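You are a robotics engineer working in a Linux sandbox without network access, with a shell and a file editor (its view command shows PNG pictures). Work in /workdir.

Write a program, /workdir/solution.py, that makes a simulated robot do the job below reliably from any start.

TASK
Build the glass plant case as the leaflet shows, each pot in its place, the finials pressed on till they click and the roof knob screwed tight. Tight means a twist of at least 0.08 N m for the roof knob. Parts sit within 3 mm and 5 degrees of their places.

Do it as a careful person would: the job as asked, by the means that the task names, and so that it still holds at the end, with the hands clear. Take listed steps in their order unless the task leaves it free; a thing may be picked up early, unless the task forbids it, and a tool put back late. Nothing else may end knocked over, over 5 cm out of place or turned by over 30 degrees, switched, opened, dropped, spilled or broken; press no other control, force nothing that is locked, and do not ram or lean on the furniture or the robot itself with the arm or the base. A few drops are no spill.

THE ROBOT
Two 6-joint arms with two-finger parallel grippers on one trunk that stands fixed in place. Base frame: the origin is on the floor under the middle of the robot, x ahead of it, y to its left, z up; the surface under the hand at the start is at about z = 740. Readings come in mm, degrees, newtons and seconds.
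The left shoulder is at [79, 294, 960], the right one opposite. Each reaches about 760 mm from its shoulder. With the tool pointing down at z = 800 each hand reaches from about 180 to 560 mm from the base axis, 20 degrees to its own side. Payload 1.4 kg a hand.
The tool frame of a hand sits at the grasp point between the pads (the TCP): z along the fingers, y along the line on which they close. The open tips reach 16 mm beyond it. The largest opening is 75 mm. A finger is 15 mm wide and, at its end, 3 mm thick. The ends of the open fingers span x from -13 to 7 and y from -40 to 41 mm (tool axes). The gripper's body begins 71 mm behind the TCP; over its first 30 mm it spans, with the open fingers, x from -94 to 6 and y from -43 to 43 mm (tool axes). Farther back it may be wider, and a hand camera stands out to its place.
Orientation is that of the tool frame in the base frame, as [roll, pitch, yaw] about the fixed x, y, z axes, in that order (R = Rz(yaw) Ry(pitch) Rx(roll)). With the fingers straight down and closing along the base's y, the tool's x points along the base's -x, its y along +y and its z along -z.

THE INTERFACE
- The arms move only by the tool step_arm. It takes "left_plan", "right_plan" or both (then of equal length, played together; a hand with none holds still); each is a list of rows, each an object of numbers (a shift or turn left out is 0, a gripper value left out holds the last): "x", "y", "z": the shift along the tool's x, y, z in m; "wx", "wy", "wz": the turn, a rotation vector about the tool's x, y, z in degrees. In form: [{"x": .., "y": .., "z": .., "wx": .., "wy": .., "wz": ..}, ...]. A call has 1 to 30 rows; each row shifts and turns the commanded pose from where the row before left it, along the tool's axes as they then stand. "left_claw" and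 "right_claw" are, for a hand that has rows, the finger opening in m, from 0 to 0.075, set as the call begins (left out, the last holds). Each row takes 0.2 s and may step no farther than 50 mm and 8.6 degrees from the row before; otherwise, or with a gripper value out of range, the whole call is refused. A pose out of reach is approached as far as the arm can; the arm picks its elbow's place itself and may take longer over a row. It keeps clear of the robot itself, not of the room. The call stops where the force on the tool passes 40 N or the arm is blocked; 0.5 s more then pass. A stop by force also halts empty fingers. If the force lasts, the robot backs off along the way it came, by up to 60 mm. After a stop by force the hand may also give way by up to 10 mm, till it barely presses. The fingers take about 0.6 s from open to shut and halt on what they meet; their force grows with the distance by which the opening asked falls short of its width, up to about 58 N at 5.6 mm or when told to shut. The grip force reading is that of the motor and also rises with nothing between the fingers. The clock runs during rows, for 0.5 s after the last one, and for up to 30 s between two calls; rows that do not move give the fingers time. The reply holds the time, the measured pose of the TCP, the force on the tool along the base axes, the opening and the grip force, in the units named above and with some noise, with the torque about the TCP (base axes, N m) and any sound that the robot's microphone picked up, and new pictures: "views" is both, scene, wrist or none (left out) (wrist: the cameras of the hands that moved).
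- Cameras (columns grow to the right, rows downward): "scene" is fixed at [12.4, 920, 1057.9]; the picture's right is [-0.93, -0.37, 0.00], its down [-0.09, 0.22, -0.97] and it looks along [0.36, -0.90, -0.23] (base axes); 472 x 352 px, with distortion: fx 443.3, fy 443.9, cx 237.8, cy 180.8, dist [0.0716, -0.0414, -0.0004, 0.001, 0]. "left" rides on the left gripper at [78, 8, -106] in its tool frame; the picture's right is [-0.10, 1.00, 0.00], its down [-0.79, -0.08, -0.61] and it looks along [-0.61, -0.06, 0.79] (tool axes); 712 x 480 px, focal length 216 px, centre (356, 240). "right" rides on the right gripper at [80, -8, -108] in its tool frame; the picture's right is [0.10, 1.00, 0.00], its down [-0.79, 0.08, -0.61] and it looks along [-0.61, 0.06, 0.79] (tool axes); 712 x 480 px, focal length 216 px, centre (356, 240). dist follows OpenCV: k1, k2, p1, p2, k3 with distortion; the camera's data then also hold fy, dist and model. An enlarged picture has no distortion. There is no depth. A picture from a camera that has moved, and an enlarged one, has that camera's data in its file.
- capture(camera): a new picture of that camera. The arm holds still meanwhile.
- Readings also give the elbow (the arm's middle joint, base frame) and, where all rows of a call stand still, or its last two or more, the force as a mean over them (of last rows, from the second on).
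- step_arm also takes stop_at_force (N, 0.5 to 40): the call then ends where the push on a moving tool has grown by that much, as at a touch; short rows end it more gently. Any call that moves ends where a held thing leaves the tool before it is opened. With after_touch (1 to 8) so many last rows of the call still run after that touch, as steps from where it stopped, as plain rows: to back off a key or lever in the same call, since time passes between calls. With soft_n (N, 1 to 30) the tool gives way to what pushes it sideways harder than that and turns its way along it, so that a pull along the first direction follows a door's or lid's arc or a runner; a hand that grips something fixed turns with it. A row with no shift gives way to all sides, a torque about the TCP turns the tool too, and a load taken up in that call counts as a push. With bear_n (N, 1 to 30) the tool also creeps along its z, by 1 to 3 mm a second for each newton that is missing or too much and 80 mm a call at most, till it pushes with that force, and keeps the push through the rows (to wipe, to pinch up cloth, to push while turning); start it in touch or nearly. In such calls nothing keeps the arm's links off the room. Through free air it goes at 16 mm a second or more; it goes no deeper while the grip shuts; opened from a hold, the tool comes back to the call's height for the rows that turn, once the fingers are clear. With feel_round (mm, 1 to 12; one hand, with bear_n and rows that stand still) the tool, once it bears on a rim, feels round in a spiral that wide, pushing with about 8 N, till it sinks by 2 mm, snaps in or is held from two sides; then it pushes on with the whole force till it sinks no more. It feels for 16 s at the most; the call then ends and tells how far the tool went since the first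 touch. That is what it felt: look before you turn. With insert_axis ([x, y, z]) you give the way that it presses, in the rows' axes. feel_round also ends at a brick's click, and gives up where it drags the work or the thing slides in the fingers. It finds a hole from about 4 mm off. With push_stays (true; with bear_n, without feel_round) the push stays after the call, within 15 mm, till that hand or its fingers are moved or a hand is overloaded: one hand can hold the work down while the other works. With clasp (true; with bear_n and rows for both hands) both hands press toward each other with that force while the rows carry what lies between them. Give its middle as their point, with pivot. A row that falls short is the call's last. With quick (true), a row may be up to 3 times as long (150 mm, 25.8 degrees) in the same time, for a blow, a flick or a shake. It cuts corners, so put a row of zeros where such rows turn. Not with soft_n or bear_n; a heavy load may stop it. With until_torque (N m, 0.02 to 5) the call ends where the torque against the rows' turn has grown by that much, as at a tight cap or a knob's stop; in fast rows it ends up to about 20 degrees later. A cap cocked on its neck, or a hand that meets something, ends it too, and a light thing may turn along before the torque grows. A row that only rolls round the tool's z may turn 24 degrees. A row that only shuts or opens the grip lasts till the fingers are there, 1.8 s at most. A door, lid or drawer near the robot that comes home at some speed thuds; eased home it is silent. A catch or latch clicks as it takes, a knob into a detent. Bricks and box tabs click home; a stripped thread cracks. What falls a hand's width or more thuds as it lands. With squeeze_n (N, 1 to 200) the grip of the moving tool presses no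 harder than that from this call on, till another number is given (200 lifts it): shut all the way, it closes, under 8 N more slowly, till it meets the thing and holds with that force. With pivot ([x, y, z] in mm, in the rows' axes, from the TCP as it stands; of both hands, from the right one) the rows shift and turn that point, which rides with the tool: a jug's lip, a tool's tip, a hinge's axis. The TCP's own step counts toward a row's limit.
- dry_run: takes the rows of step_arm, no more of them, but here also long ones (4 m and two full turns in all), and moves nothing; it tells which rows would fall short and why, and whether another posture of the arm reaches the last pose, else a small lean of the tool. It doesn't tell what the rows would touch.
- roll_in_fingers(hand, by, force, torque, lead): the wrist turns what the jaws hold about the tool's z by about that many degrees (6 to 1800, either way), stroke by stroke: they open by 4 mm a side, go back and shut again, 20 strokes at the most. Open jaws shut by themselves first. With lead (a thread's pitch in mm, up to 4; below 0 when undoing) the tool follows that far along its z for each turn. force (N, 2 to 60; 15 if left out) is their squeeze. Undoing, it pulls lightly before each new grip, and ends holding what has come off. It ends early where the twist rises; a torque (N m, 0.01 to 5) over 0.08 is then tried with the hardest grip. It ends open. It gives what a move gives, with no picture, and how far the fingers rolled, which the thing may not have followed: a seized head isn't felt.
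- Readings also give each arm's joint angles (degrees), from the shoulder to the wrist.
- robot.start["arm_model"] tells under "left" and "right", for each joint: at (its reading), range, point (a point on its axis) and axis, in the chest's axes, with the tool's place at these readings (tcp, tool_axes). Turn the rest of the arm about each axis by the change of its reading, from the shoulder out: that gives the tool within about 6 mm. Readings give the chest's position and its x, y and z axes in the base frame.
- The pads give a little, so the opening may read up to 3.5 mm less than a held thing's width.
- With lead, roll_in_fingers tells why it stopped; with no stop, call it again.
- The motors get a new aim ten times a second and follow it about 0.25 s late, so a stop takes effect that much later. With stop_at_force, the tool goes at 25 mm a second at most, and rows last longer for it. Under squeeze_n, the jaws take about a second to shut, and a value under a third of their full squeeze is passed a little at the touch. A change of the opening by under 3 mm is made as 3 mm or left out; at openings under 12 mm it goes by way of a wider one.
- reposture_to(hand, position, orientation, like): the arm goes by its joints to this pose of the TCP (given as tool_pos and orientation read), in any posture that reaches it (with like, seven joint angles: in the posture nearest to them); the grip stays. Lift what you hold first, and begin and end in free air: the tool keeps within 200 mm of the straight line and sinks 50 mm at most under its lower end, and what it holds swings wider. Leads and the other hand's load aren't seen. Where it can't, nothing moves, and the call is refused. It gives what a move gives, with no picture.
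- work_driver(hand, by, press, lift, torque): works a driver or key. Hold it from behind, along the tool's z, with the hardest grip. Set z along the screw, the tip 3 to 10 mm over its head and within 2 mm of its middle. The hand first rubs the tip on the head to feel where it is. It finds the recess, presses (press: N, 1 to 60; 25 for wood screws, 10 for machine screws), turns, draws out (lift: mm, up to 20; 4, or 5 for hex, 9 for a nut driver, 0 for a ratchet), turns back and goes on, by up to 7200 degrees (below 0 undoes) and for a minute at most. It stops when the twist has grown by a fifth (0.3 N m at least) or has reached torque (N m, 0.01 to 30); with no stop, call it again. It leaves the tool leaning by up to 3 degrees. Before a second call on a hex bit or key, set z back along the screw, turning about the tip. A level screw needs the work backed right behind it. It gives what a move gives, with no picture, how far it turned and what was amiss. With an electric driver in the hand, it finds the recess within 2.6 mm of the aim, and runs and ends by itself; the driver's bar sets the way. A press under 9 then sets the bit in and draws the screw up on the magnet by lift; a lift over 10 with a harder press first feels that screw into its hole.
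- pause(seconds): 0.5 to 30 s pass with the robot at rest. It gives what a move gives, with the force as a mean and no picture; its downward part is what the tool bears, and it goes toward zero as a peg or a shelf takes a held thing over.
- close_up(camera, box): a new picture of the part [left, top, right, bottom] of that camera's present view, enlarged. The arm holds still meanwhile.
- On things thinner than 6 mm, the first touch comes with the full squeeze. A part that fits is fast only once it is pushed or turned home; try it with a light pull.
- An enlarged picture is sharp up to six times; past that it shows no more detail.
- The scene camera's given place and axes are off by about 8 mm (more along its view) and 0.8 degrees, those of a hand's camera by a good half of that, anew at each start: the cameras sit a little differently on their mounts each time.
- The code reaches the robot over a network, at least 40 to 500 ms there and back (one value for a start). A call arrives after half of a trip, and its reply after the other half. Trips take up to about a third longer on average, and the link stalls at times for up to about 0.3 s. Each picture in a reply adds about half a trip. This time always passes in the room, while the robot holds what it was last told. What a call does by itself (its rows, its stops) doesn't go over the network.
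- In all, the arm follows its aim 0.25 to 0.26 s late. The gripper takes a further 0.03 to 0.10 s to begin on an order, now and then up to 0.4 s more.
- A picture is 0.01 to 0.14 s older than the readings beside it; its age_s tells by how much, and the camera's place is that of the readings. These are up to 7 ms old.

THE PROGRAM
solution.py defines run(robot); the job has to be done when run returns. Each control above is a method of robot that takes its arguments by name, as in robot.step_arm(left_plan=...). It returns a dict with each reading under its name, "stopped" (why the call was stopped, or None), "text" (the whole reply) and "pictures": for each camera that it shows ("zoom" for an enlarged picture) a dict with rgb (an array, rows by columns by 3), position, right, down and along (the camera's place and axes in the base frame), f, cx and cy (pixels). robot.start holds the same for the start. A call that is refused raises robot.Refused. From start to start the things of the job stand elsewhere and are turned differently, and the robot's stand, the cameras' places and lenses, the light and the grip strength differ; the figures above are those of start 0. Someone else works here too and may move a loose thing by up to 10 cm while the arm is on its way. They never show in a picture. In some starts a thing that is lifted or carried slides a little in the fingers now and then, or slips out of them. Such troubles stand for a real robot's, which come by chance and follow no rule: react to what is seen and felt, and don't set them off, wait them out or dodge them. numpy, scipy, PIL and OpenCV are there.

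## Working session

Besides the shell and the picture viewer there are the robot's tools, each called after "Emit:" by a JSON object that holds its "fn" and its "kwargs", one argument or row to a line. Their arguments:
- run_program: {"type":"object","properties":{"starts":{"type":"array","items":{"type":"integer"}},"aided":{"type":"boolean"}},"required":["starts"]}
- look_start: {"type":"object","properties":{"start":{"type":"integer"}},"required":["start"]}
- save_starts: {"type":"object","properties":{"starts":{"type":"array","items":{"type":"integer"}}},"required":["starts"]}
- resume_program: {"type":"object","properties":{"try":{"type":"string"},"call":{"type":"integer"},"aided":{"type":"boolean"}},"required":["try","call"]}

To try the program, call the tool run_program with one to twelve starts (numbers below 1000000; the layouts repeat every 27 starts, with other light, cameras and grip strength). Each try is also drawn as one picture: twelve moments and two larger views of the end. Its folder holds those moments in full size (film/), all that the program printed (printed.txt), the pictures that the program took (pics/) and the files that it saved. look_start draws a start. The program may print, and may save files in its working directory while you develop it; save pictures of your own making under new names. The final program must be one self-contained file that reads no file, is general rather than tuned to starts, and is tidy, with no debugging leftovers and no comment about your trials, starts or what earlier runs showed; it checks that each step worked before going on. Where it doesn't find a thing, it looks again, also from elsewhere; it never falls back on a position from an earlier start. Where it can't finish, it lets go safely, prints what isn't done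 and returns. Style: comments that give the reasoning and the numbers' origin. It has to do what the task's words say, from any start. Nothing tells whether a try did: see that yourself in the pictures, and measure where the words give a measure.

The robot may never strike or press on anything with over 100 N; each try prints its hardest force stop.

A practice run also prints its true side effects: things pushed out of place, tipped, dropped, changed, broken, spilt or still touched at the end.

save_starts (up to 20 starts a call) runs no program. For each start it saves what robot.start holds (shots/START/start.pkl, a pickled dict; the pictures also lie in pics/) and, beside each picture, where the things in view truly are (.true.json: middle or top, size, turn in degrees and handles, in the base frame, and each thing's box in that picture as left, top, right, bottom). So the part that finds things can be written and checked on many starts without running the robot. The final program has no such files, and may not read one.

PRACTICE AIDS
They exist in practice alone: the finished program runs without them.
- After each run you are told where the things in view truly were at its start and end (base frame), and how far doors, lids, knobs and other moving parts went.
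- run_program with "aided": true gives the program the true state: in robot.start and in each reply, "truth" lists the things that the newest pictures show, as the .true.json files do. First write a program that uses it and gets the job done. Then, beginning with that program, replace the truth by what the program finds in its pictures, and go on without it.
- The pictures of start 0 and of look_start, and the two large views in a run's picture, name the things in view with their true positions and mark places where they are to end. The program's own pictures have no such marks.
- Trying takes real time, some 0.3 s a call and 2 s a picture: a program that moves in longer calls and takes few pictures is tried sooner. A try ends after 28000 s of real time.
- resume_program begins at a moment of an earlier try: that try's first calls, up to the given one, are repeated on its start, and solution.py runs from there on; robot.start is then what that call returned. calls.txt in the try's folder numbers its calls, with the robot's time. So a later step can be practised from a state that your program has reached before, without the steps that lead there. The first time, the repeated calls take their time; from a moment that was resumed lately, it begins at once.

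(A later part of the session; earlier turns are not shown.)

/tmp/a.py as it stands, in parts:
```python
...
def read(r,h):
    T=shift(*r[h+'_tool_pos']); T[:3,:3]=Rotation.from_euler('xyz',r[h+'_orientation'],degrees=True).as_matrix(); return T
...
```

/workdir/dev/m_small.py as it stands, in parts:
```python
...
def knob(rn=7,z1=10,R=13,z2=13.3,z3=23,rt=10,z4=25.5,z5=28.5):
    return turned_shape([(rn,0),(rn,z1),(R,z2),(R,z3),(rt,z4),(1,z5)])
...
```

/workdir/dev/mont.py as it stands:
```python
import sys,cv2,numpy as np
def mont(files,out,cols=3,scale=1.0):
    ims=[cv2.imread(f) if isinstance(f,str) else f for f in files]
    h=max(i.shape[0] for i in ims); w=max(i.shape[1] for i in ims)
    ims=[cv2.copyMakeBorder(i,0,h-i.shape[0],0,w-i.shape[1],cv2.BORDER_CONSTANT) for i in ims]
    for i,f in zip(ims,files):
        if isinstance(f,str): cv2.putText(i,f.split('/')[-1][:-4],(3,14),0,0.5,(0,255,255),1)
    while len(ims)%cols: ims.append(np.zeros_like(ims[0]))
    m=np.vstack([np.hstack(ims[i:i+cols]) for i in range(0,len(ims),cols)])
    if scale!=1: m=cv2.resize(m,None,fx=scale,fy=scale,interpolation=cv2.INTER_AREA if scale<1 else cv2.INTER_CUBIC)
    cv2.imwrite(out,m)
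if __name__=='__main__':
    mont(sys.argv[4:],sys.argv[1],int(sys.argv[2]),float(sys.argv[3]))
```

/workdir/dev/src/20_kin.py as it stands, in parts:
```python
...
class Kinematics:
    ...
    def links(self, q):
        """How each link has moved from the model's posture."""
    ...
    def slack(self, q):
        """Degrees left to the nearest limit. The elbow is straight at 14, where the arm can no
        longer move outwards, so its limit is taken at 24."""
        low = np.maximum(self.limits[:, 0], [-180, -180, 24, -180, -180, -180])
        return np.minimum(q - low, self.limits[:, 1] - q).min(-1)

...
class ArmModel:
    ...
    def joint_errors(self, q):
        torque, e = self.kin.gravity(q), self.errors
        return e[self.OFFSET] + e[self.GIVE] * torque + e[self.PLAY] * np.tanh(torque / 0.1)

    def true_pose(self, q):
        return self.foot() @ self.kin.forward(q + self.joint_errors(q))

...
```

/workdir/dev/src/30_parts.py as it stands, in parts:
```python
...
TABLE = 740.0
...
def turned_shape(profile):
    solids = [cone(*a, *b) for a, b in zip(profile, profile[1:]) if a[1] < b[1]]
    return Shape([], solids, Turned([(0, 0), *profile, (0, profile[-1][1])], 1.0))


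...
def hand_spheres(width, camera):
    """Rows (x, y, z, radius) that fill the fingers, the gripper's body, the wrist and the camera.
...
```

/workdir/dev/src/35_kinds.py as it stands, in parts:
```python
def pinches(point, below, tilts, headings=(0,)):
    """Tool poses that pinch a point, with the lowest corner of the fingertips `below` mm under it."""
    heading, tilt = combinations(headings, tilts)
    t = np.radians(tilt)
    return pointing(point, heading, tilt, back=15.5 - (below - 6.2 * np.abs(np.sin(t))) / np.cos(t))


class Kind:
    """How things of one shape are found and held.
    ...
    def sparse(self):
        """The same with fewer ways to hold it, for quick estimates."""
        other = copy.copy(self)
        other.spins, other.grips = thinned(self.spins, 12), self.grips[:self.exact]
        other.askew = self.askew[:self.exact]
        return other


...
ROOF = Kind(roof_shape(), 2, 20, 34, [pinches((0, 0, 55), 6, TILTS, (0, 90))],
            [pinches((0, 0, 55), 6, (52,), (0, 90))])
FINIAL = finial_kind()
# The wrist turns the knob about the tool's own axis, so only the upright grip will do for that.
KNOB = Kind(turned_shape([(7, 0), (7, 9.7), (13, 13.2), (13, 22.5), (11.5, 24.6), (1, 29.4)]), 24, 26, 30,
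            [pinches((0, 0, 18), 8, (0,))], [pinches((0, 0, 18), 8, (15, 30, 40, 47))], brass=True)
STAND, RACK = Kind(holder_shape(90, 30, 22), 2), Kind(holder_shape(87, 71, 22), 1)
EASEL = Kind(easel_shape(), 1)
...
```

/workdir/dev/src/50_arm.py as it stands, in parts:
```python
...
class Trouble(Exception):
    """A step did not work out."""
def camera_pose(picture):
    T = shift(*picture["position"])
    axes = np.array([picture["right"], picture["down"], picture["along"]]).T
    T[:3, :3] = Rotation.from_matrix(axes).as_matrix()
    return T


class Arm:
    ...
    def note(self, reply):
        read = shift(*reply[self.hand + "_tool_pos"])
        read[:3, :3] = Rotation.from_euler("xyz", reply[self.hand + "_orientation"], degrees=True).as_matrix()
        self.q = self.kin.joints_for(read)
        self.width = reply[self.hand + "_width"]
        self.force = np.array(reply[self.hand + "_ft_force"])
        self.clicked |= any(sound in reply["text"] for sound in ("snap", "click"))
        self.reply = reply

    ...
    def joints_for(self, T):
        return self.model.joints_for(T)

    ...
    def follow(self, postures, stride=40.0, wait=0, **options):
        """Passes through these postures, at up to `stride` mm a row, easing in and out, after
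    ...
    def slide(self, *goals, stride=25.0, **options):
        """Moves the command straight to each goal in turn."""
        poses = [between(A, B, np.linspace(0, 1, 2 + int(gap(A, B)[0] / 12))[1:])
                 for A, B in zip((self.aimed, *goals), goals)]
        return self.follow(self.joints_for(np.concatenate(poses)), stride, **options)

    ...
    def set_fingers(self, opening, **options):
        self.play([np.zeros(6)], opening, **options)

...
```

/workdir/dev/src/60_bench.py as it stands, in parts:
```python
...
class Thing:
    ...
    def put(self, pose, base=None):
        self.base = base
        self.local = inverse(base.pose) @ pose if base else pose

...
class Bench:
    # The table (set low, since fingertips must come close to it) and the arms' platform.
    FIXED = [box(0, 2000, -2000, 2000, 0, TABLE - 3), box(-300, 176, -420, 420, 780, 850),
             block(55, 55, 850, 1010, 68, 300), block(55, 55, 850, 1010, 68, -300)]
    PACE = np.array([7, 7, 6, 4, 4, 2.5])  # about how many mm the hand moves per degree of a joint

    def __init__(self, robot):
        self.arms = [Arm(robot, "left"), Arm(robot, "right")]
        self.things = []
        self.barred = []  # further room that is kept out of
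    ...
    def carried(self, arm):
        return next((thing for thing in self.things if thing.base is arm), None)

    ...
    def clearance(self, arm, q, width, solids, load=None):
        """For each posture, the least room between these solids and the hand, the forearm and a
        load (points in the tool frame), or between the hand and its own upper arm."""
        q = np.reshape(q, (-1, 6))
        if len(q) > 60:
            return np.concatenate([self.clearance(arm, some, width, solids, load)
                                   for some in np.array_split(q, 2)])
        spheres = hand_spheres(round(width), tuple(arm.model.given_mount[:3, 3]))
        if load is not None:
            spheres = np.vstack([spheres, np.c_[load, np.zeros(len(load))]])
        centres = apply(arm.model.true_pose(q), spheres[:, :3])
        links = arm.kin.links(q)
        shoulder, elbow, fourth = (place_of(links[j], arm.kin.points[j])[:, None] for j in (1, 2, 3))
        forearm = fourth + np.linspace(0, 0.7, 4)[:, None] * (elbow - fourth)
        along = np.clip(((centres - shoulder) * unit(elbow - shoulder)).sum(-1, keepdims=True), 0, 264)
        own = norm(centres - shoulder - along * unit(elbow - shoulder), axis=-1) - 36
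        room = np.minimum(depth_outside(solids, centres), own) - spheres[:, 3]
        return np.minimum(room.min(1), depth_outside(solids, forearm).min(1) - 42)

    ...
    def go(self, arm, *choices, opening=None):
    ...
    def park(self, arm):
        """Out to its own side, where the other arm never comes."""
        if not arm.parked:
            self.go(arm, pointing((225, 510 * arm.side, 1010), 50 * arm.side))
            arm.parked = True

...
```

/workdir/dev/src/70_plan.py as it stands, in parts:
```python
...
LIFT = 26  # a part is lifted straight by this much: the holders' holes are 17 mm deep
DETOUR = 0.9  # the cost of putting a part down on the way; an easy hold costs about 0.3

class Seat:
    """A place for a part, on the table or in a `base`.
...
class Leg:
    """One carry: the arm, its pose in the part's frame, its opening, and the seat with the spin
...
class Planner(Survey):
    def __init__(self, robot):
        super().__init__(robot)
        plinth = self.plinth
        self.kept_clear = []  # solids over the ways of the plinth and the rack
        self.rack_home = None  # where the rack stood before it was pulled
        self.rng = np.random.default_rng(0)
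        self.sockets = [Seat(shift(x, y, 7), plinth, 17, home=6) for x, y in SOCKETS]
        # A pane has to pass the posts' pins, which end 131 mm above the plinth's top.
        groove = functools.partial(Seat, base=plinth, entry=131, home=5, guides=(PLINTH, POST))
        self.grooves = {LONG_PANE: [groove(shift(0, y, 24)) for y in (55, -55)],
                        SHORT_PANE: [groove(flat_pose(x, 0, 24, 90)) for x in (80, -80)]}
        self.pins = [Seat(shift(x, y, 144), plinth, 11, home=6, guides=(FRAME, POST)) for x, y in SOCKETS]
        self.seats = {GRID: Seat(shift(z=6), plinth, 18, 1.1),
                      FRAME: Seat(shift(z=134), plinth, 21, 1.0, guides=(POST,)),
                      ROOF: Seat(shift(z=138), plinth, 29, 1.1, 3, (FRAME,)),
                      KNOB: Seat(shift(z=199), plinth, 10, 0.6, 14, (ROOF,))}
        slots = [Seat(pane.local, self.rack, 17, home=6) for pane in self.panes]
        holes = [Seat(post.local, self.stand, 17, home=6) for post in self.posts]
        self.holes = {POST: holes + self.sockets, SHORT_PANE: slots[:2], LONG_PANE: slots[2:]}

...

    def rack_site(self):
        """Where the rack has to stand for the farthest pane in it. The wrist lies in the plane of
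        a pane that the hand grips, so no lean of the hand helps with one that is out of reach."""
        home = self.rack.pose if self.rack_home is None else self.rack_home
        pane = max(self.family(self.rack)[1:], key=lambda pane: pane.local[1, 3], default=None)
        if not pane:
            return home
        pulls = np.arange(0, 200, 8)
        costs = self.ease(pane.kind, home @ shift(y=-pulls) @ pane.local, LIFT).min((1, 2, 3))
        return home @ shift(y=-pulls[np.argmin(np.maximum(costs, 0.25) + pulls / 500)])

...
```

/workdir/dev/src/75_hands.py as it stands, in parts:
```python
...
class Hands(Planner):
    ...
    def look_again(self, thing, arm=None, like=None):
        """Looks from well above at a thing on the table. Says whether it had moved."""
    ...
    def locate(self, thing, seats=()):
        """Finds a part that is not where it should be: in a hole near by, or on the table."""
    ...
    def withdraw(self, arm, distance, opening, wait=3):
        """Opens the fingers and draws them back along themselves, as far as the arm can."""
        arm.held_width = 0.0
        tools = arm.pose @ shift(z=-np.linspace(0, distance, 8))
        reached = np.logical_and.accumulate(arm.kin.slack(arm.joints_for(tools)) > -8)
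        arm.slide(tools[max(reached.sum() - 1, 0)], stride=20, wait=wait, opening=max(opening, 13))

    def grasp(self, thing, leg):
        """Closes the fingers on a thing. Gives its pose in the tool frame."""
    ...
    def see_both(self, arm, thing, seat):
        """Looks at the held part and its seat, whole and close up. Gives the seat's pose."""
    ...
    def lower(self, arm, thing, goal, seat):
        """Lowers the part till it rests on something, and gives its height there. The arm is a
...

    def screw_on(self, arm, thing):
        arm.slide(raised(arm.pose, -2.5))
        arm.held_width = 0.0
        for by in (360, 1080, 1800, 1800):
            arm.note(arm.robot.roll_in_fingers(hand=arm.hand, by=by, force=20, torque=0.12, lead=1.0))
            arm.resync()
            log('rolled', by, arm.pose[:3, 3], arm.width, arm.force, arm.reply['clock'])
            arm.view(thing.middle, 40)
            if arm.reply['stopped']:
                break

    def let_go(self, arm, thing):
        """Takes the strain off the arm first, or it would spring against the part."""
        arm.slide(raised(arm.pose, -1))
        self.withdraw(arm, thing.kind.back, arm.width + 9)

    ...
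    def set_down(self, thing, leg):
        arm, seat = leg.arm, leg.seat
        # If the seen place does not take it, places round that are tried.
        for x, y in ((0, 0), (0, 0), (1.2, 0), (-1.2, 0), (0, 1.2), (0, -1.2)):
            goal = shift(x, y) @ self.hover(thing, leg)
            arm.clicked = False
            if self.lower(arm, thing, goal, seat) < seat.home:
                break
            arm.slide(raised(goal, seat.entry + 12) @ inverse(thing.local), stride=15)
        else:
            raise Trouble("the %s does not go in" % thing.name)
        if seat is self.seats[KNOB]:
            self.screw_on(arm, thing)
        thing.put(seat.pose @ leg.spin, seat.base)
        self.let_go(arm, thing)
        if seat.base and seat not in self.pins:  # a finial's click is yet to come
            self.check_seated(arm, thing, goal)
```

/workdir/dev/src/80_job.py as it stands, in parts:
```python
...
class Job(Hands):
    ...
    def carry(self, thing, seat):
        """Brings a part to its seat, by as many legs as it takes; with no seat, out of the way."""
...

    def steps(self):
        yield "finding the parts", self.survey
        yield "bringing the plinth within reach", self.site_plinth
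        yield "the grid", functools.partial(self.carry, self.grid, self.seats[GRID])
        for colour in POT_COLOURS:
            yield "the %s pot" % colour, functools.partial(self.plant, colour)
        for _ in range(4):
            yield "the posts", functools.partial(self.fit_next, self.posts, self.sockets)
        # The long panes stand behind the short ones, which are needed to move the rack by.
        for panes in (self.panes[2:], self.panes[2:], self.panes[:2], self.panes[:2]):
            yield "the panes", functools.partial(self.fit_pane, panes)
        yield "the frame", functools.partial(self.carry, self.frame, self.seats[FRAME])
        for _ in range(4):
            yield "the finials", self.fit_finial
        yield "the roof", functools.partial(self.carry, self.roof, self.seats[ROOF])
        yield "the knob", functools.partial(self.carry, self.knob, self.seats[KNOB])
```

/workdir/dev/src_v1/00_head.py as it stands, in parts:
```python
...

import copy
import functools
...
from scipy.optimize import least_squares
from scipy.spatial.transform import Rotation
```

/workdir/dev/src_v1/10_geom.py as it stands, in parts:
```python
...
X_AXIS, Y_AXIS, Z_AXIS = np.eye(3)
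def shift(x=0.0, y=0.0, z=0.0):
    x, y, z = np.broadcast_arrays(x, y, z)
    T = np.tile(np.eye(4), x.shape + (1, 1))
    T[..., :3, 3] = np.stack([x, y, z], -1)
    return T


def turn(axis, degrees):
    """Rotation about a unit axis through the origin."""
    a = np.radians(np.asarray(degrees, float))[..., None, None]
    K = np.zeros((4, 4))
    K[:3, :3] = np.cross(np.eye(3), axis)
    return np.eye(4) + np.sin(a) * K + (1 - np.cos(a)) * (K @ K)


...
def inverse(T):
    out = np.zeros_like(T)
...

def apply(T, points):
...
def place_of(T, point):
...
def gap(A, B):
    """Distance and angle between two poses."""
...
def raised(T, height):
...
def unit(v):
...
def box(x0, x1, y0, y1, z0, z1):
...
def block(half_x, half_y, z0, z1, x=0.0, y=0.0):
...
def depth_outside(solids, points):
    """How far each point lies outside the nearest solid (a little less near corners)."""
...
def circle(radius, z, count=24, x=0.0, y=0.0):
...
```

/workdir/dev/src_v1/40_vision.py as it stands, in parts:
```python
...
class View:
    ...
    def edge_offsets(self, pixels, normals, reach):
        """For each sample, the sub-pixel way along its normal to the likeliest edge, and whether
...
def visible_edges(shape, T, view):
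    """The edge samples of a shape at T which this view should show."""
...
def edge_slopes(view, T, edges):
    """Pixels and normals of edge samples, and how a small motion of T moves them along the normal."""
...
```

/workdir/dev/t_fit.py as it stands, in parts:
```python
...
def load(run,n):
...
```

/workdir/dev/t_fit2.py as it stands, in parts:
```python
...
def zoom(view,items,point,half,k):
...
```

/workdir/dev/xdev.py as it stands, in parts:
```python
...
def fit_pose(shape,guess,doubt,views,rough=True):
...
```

```bash
cd /workdir/dev; cat > t_w.py <<'E'
from lib import *
def ov(n,k=3):
    st=pickle.load(open(f'/workdir/shots/{n}/start.pkl','rb'))
    class R: start=st
    job=Bench(R); p=st['pictures']['scene']; C=camera_pose(p)
    img=cv2.resize(p['rgb'][:,:,::-1],None,fx=k,fy=k,interpolation=cv2.INTER_CUBIC); img=np.uint8(255*(img/255.)**.6)
    def dot(c,r,col):
        l=place_of(inverse(C),c); x=l[:2]/l[2]; r2=x@x; x=x*(1+.0716*r2-.0414*r2*r2); u=(x*p['f']+(p['cx'],p['cy']))*k
        cv2.circle(img,tuple(u.astype(int)),int(r*p['f']/l[2]*k),col,1)
    for a in job.arms:
        L=a.kin.links(a.q)
        for j in (1,2,3,4): dot(place_of(L[j],a.kin.points[j]),2,(0,0,255))
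        dot(place_of(L[3],a.kin.points[3]),42,(0,255,0))
        for s in hand_spheres(75,tuple(a.model.given_mount[:3,3])):
            if s[3]>20: dot(place_of(a.pose,s[:3]),s[3],(0,255,255))
    for z in range(850,1500,100): dot((0,0,z),3,(255,0,0))
    return img
cv2.imwrite('/tmp/z.png',ov(0))
E
python3 t_w.py; python3 mont.py /tmp/m.png 2 2 ../runs/027_start0/film/10*.png ../runs/027_start0/film/11*.png ../runs/027_start0/film/02*.png ../runs/027_start0/film/07*.png
```

```text
(no output)
```

View /tmp/z.png

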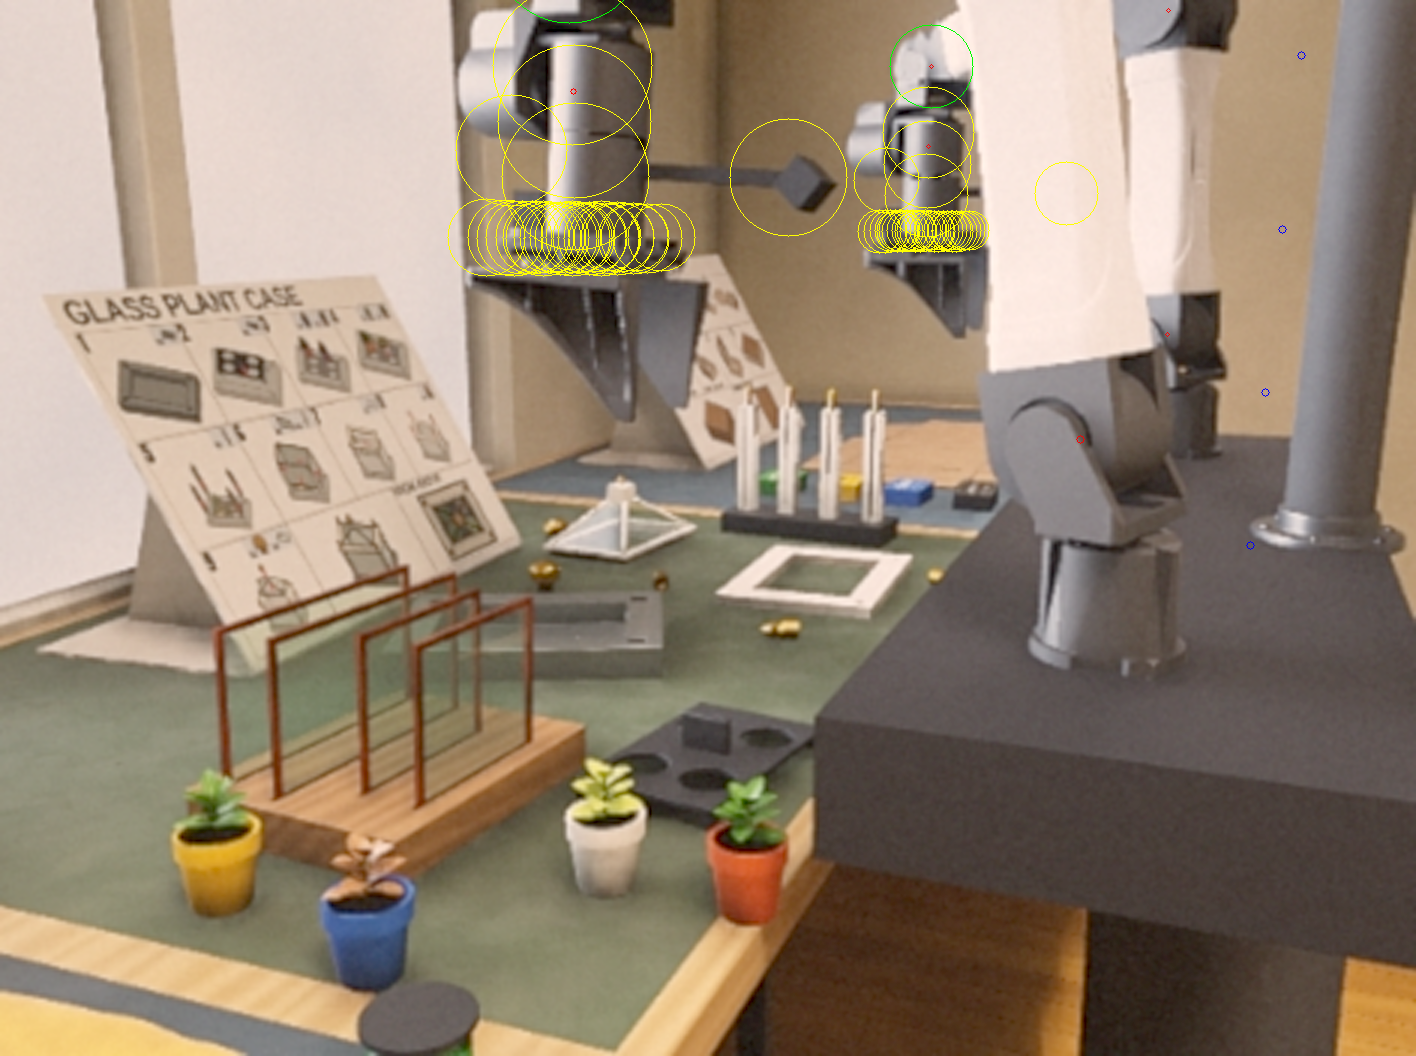

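View /tmp/m.png

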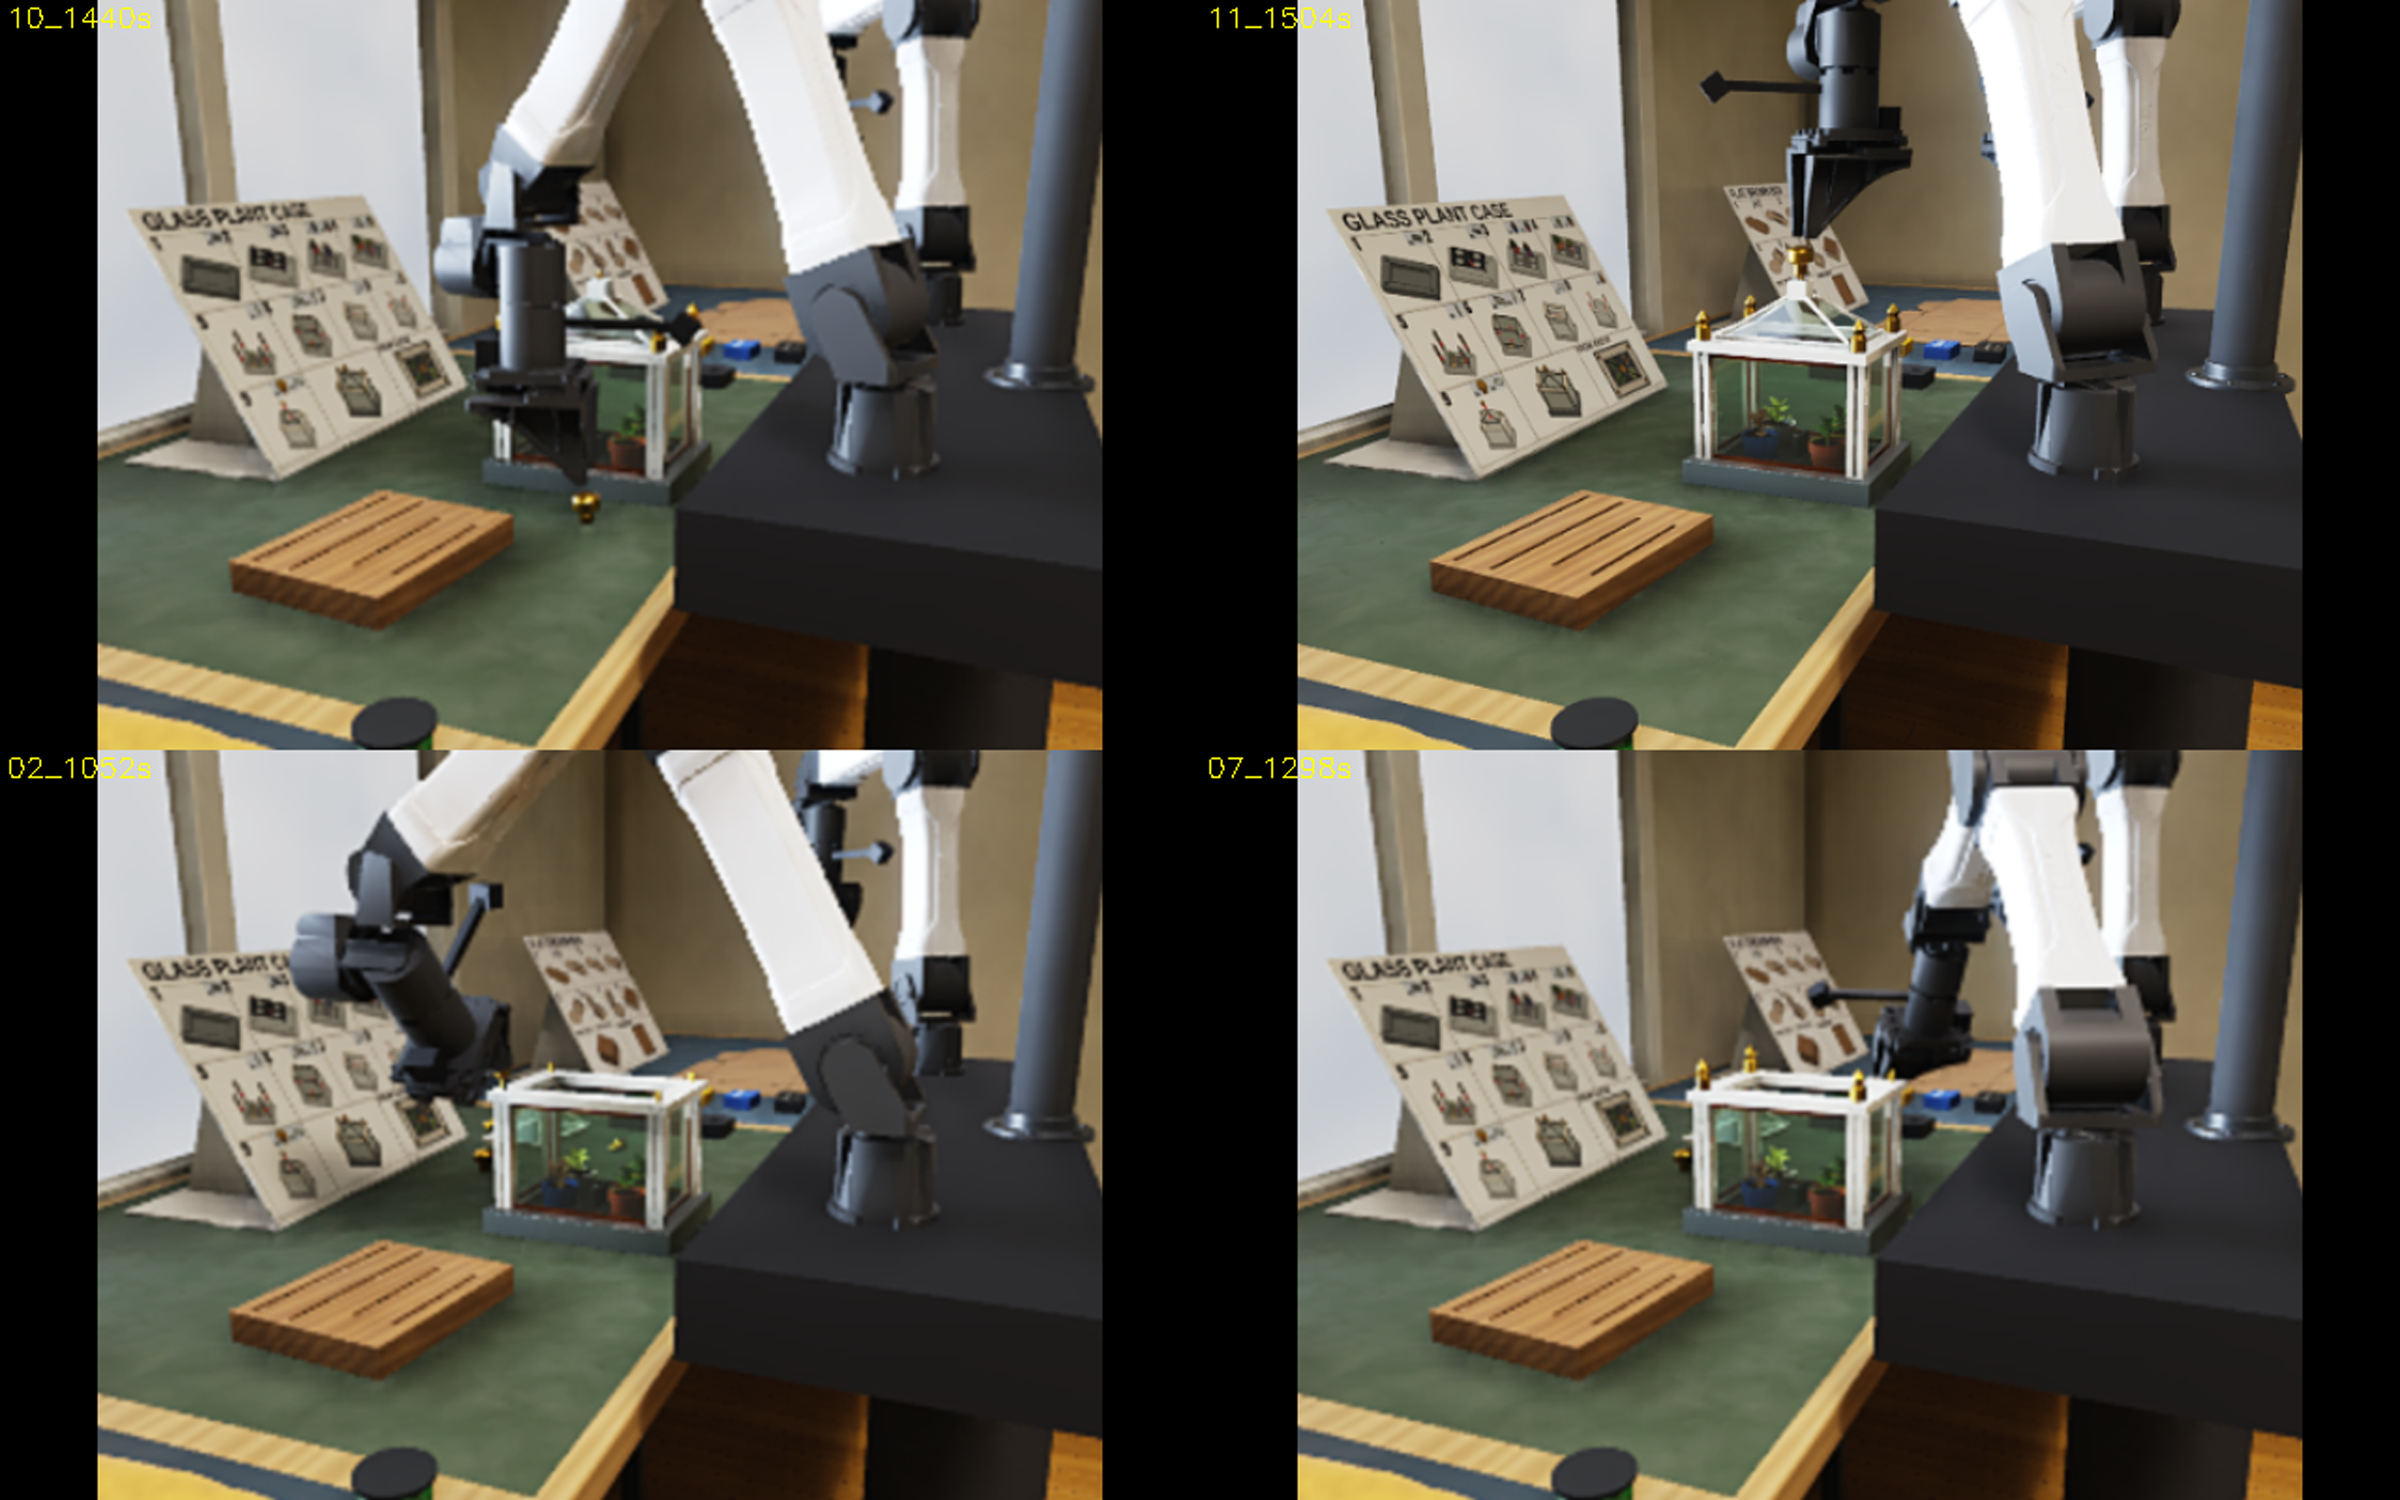

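```bash
cd /workdir/dev && cp -r src src_v2 && python3 - <<'E'
p='src/00_head.py'; s=open(p).read()
s=s.replace("from scipy.spatial","from scipy.sparse.csgraph import dijkstra\nfrom scipy.spatial"); open(p,'w').write(s)

p='src/60_bench.py'; s=open(p).read()
old=s[s.index("    # The table (set low"):s.index("    PACE =")]
new='''    # The table (set low, since fingertips must come close to it), the arms' platform with their
    # feet and its mast, and a ceiling below what the mast carries.
    FIXED = [box(0, 2000, -2000, 2000, 0, TABLE - 3), box(-300, 176, -420, 420, 780, 850),
             block(55, 55, 850, 1010, 68, 300), block(55, 55, 850, 1010, 68, -300),
             block(50, 50, 850, 2000, -50), block(2000, 2000, 1400, 2000)]
'''
s=s.replace(old,new)
old=s[s.index("        links = arm.kin.links(q)\n        shoulder"):s.index("    def go(")]
new='''        links, points = arm.kin.links(q + arm.model.joint_errors(q)), arm.kin.points
        shoulder, elbow, fourth = (place_of(links[j], points[j])[:, None] for j in (1, 2, 3))
        motor = place_of(links[3], points[4] - (46, 0, 0))[:, None]  # that of joint 5 stands out
        forearm = np.hstack([motor, fourth + np.linspace(0, 0.7, 4)[:, None] * (elbow - fourth)])
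        along = np.clip(((centres - shoulder) * unit(elbow - shoulder)).sum(-1, keepdims=True), 0, 264)
        own = norm(centres - shoulder - along * unit(elbow - shoulder), axis=-1) - 36
        solids = np.concatenate([solids, [block(70, 70, 850, 1300, 75, -315 * arm.side)]])  # the parked arm
        room = np.minimum(depth_outside(solids, centres), own) - spheres[:, 3]
        return np.minimum(room.min(1), depth_outside(solids, forearm).min(1) - 44)

    @staticmethod
    def stopovers(arm, ends):
        """Postures that a way between two others is likely to need."""
        back = np.array([0, -1, 0, 1, 0, 0])  # this raises the wrist at any reach and keeps its pitch
        sides = []
        for q in ends:
            tool = arm.model.true_pose(q)
            near = arm.joints_for(np.concatenate([raised(tool, [40, 90, 150]), tool @ shift(z=[-50, -100])]))
            sides.append(np.vstack([q + np.outer(range(4, 45, 5), back), near, near + 10 * back, near + 20 * back]))
        # Turning the hand while it is drawn in or stretched out gets it round things that it can't
        # pass over.
        rng = np.random.default_rng(0)
        first, last = (rng.choice(side, 130) for side in sides)
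        middles = first + rng.uniform(0, 1, first.shape) * (last - first)
        middles += rng.uniform(-1, 1, first.shape) * [10, 8, 25, 25, 15, 15]
        return np.clip(np.vstack([*sides, middles]), *(arm.kin.limits + [3, -3]).T)

    def route(self, arm, goal, width):
        """Postures that lead to the goal with room to spare, or None. It is the shortest way in a
        net of stopovers, whose links are only checked when they are about to be used."""
        held = self.carried(arm)
        solids = self.solids([held])
        load = apply(held.local, held.shape.hull) if held else None
        ends = np.array([arm.q, goal])
        room = self.clearance(arm, ends, width, solids, load)
        if room[1] < -2 or arm.kin.slack(goal) < -1:
            return None

        def apart(a, b):
            return norm((a[:, None] - b) * self.PACE, axis=-1)

        def spare(q):
            # A moving arm cuts corners by a centimetre, so the room must grow away from the ends.
            wanted = np.minimum((room + 0.06 * apart(q, ends)).min(1), 14) - 1
            return self.clearance(arm, q, width, solids, load) - wanted

        @functools.cache
        def spare_between(a, b):
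            return spare(np.linspace(nodes[a], nodes[b], 3 + int(lengths[a, b] / 20))).min()

        nodes = self.stopovers(arm, ends)
        nodes = np.vstack([ends, nodes[(arm.kin.slack(nodes) > -5) & (spare(nodes) > -2)]])
        lengths = apart(nodes, nodes)
        for allowance in (0, 5):
            costs = lengths + 25
            for _ in range(400):
                before = dijkstra(costs, indices=1, return_predecessors=True)[1]
                way = [0]
                while way[-1] not in (1, -9999):
                    way.append(before[way[-1]])
                if way[-1] != 1:
                    break
                blocked = [(a, b) for a, b in zip(way, way[1:]) if spare_between(a, b) < -allowance]
                if not blocked:
                    return nodes[way[1:]]
                for a, b in blocked:
                    costs[a, b] = costs[b, a] = np.inf
        return None

'''
s=s.replace(old,new); open(p,'w').write(s)

p='src/35_kinds.py'; s=open(p).read()
old=s[s.index("# The wrist turns the knob"):s.index("STAND, RACK")]
new='''KNOB = Kind(turned_shape([(7, 0), (7, 9.7), (13, 13.2), (13, 22.5), (11.5, 24.6), (1, 29.4)]), 24, 26, 32,
            [pinches((0, 0, 18), 8, (0, 15, 30, 40))], [pinches((0, 0, 18), 8, (47,))], brass=True)
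'''
s=s.replace(old,new); open(p,'w').write(s)

p='src/70_plan.py'; s=open(p).read()
s=s.replace("KNOB: Seat(shift(z=199), plinth, 10, 0.6, 14, (ROOF,))}","KNOB: Seat(shift(z=199 + THREAD), plinth, 4.5, 0.6, 2.2, (ROOF,))}")
s=s.replace("DETOUR = 0.9","THREAD = 5.5  # how far the knob sinks as it is screwed on, in about six turns\nDETOUR = 0.9")
s=s.replace('''    def rack_site(self):''','''    def stroke(self, knob):
        """The arm and the tool poses for the longest clockwise turn of the knob. The fingers are
        44 mm off the wrist's axis, so turning takes reach, of which a leaning hand has more. They
        hold deep, since the knob will sink."""
        ways, solids = [], self.solids([knob])
        for arm, lean in itertools.product(self.arms, (0, 15, 30)):
            grip = pinches((0, 0, 18 - THREAD), 7, (lean,))[0] @ shift(x=3)
            tools = knob.pose @ turn(Z_AXIS, -np.arange(0, 540, 6)) @ grip
            q = arm.joints_for(np.array([tools, tools @ shift(z=-KNOB.back)]))
            fine = (arm.kin.slack(q).min(0) > 2) & (self.clearance(arm, q[0], 40, solids) > 1)
            for first in np.flatnonzero(fine[:60]):
                count = np.logical_and.accumulate(fine[first:first + 26]).sum()
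                ways.append((6 * count - 2 * lean, arm, tools[first:first + count]))
        if not ways:
            raise Trouble("no hand can turn the knob")
        return max(ways, key=lambda way: way[0])[1:]

    def rack_site(self):''')
open(p,'w').write(s)

p='src/75_hands.py'; s=open(p).read()
old=s[s.index('    def screw_on('):s.index('    def let_go(')]
new='''    def screw_on(self, knob):
        """Turns the knob stroke by stroke till it binds. Squeezing with 35 N, the pads slip on it at
        about 0.5 N m, which spares the thread; 0.2 N m stands clear of the reading's noise and is
        well over the 0.08 N m that count as tight."""
        arm, tools = self.stroke(knob)
        local = self.grasp(knob, Leg(arm, inverse(knob.pose) @ tools[0], KNOB.openings[0], None))
        axis = shift(*place_of(arm.pose @ local, (0, 0, 18)))
        tools = axis @ turn(Z_AXIS, -6 * np.arange(len(tools))) @ inverse(axis) @ arm.aimed
        arm.held_width, friction, tight = 0.0, None, False
        for _ in range(600 // len(tools)):  # ten turns
            arm.set_fingers(0, squeeze_n=35)
            if arm.width < KNOB.width - 6:
                break
            if arm.follow(arm.joints_for(raised(tools, -2.5)), 45, until_torque=0.25):
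                # A stop takes the strain off, so the twist is put on once more to be read at rest.
                arm.slide(axis @ turn(Z_AXIS, -9) @ inverse(axis) @ arm.pose, stride=12)
            friction = np.clip(arm.twist, 0, 0.15) if friction is None else friction
            tight = arm.twist - friction > 0.2
            if tight:
                break
            arm.follow(arm.joints_for(tools[gap(tools, arm.pose)[1].argmin()::-1]), 45, 3, opening=35)
        self.let_go(arm, knob)
        if not tight:
            raise Trouble("the knob did not get tight")
        knob.put(raised(self.seats[KNOB].pose, -THREAD), self.plinth)

'''
s=s.replace(old,new)
s=s.replace("""        if seat is self.seats[KNOB]:
            self.screw_on(arm, thing)
""","")
s=s.replace("""            if self.lower(arm, thing, goal, seat) < seat.home:
                break
""","""            height = self.lower(arm, thing, goal, seat)
            if thing.kind is KNOB and seat.base:  # it drops so little that only a picture can tell
                height = self.height(thing, self.see_both(arm, thing, seat))
            if height < seat.home:
                break
""")
s=s.replace("self.withdraw(arm, thing.kind.back, arm.width + 9)","self.withdraw(arm, thing.kind.back, max(arm.width, thing.kind.width) + 9)")
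open(p,'w').write(s)

p='src/50_arm.py'; s=open(p).read()
s=s.replace("""        self.clicked |=""","""        self.twist = reply[self.hand + "_ft_torque"][2]
        self.clicked |=""")
open(p,'w').write(s)

p='src/80_job.py'; s=open(p).read()
s=s.replace('''    def steps(self):''','''    def fit_knob(self):
        seat = self.seats[KNOB]
        for last_chance in (False, False, True):
            if not self.knob.base:
                self.carry(self.knob, seat)
            try:
                return self.screw_on(self.knob)
            except Trouble:
                if last_chance:
                    raise
                self.look_again(self.plinth)
                self.locate(self.knob, [seat])

    def stand_down(self):
        """Puts down what a hand still holds, and takes both hands clear."""
        for arm in sorted(self.arms, key=lambda arm: arm.parked):
            held = self.carried(arm)
            with contextlib.suppress(Trouble):
                if held:
                    self.carry(held, None)
            with contextlib.suppress(Trouble):
                if self.carried(arm):
                    self.abandon(arm, held)
                self.park(arm)

    def abandon(self, arm, thing):
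        """Lowers a part that nothing will take till it rests on what is below, and leaves it there."""
        arm.slide(raised(arm.pose, TABLE - apply(thing.pose, thing.shape.hull)[:, 2].min() - 5), stop_at_force=8)
        thing.put(thing.pose)
        self.let_go(arm, thing)

    def steps(self):''')
s=s.replace('''functools.partial(self.carry, self.knob, self.seats[KNOB])''','''self.fit_knob


def run(robot):
    job = Job(robot)
    steps = list(job.steps())
    try:
        while steps:
            steps[0][1]()
            del steps[0]
    except (Trouble, robot.Refused) as trouble:
        print("Stopped, because %s. Not done: %s." % (trouble, ", ".join(dict(steps))))
    job.stand_down()''')
open(p,'w').write(s)
p='src/00_head.py'; s=open(p).read()
s=s.replace("import copy","import contextlib\nimport copy"); open(p,'w').write(s)
E
cat > t_kp.py <<'E'
from t_fit2 import *
data=[load(r,n) for r,n in (('027',59),('027',60),('027',66),('028',1),('029',1),('027',57))]
print([d[3] for d in data])
def prof(p): return [(p[1],0),(p[1],p[2]),(p[0],p[3]),(p[0],p[4]),(p[5],p[6]),(p[7],p[8])]
def score(p,show=False):
    sh=turned_shape(prof(p)); tot=0
    for g,d,views,who,pose in data:
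        f=fit_pose(sh,g,d*1.5,views[-1:],rough=True) if show else fit_pose(sh,pose,d*1.5,views[-1:],rough=False)
        v=views[-1]; E=visible_edges(sh,f.pose,v); px,n,_=edge_slopes(v,f.pose,E); o,ok=v.edge_offsets(px,n,3)
        tot+=np.mean(np.where(ok,np.exp(-o**2/2/.7**2),0))
        if show: print(who,'%.2f'%f.share,f.count,f.pose[:3,3]-g[:3,3],f.pose[:3,3])
    return tot/len(data)
p=np.array([13,7,9.7,13.2,22.5,11.5,24.6,1,29.4]); best=score(p,True); print(best)
out=[zoom(d[2][-1],[(KNOB.shape,d[4],(255,0,255))],place_of(d[4],(0,0,14.5)),110,2) for d in data]
cv2.imwrite('/tmp/z.png',np.vstack([np.hstack(out[:3]),np.hstack(out[3:])]))
for it in range(3):
    for i in range(1,9):
        for s in (.2,-.2):
            while True:
                q=p.copy(); q[i]+=s; c=score(q)
                if c>best+1e-3: p,best=q,c
                else: break
    print(p,best)
score(p,True)
E
python3 t_kp.py
```

```text
['knob', 'knob(held)', 'knob', 'knob', 'knob', 'knob']
knob 0.87 79 [ 0.66  0.83 -2.74] [327.02 196.65 737.26]
knob(held) 0.87 53 [0.74 0.49 1.14] [365.84  64.53 962.1 ]
knob 0.86 76 [-1.04 -0.83  3.15] [363.51  63.29 942.83]
knob 0.92 99 [2.66 1.51 5.06] [366.44  65.55 944.06]
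knob 0.83 72 [ 0.84  2.44 -1.05] [364.62  66.48 937.95]
knob 0.85 124 [-1.11 -1.48 -0.09] [572.5  -71.41 739.91]
0.7211219957966305
[13.   7.   9.9 13.4 22.3 11.5 24.6  1.  29.4] 0.7452088942053353
[13.   7.   9.3 13.4 22.3 11.5 24.6  1.  29.4] 0.7546916944158982
[13.   7.   9.3 13.4 22.3 11.5 24.6  1.  29.4] 0.7546916944158982
knob 0.89 81 [ 0.44  0.8  -2.22] [326.8  196.62 737.78]
knob(held) 0.87 54 [0.85 0.54 1.35] [365.95  64.58 962.31]
knob 0.85 76 [-0.84 -0.72  3.66] [363.71  63.39 943.34]
knob 0.93 99 [2.5  1.37 5.35] [366.28  65.41 944.35]
knob 0.82 72 [ 0.44  2.07 -0.51] [364.22  66.11 938.49]
knob 0.92 130 [-1.15 -1.4  -0.03] [572.46 -71.32 739.97]
```

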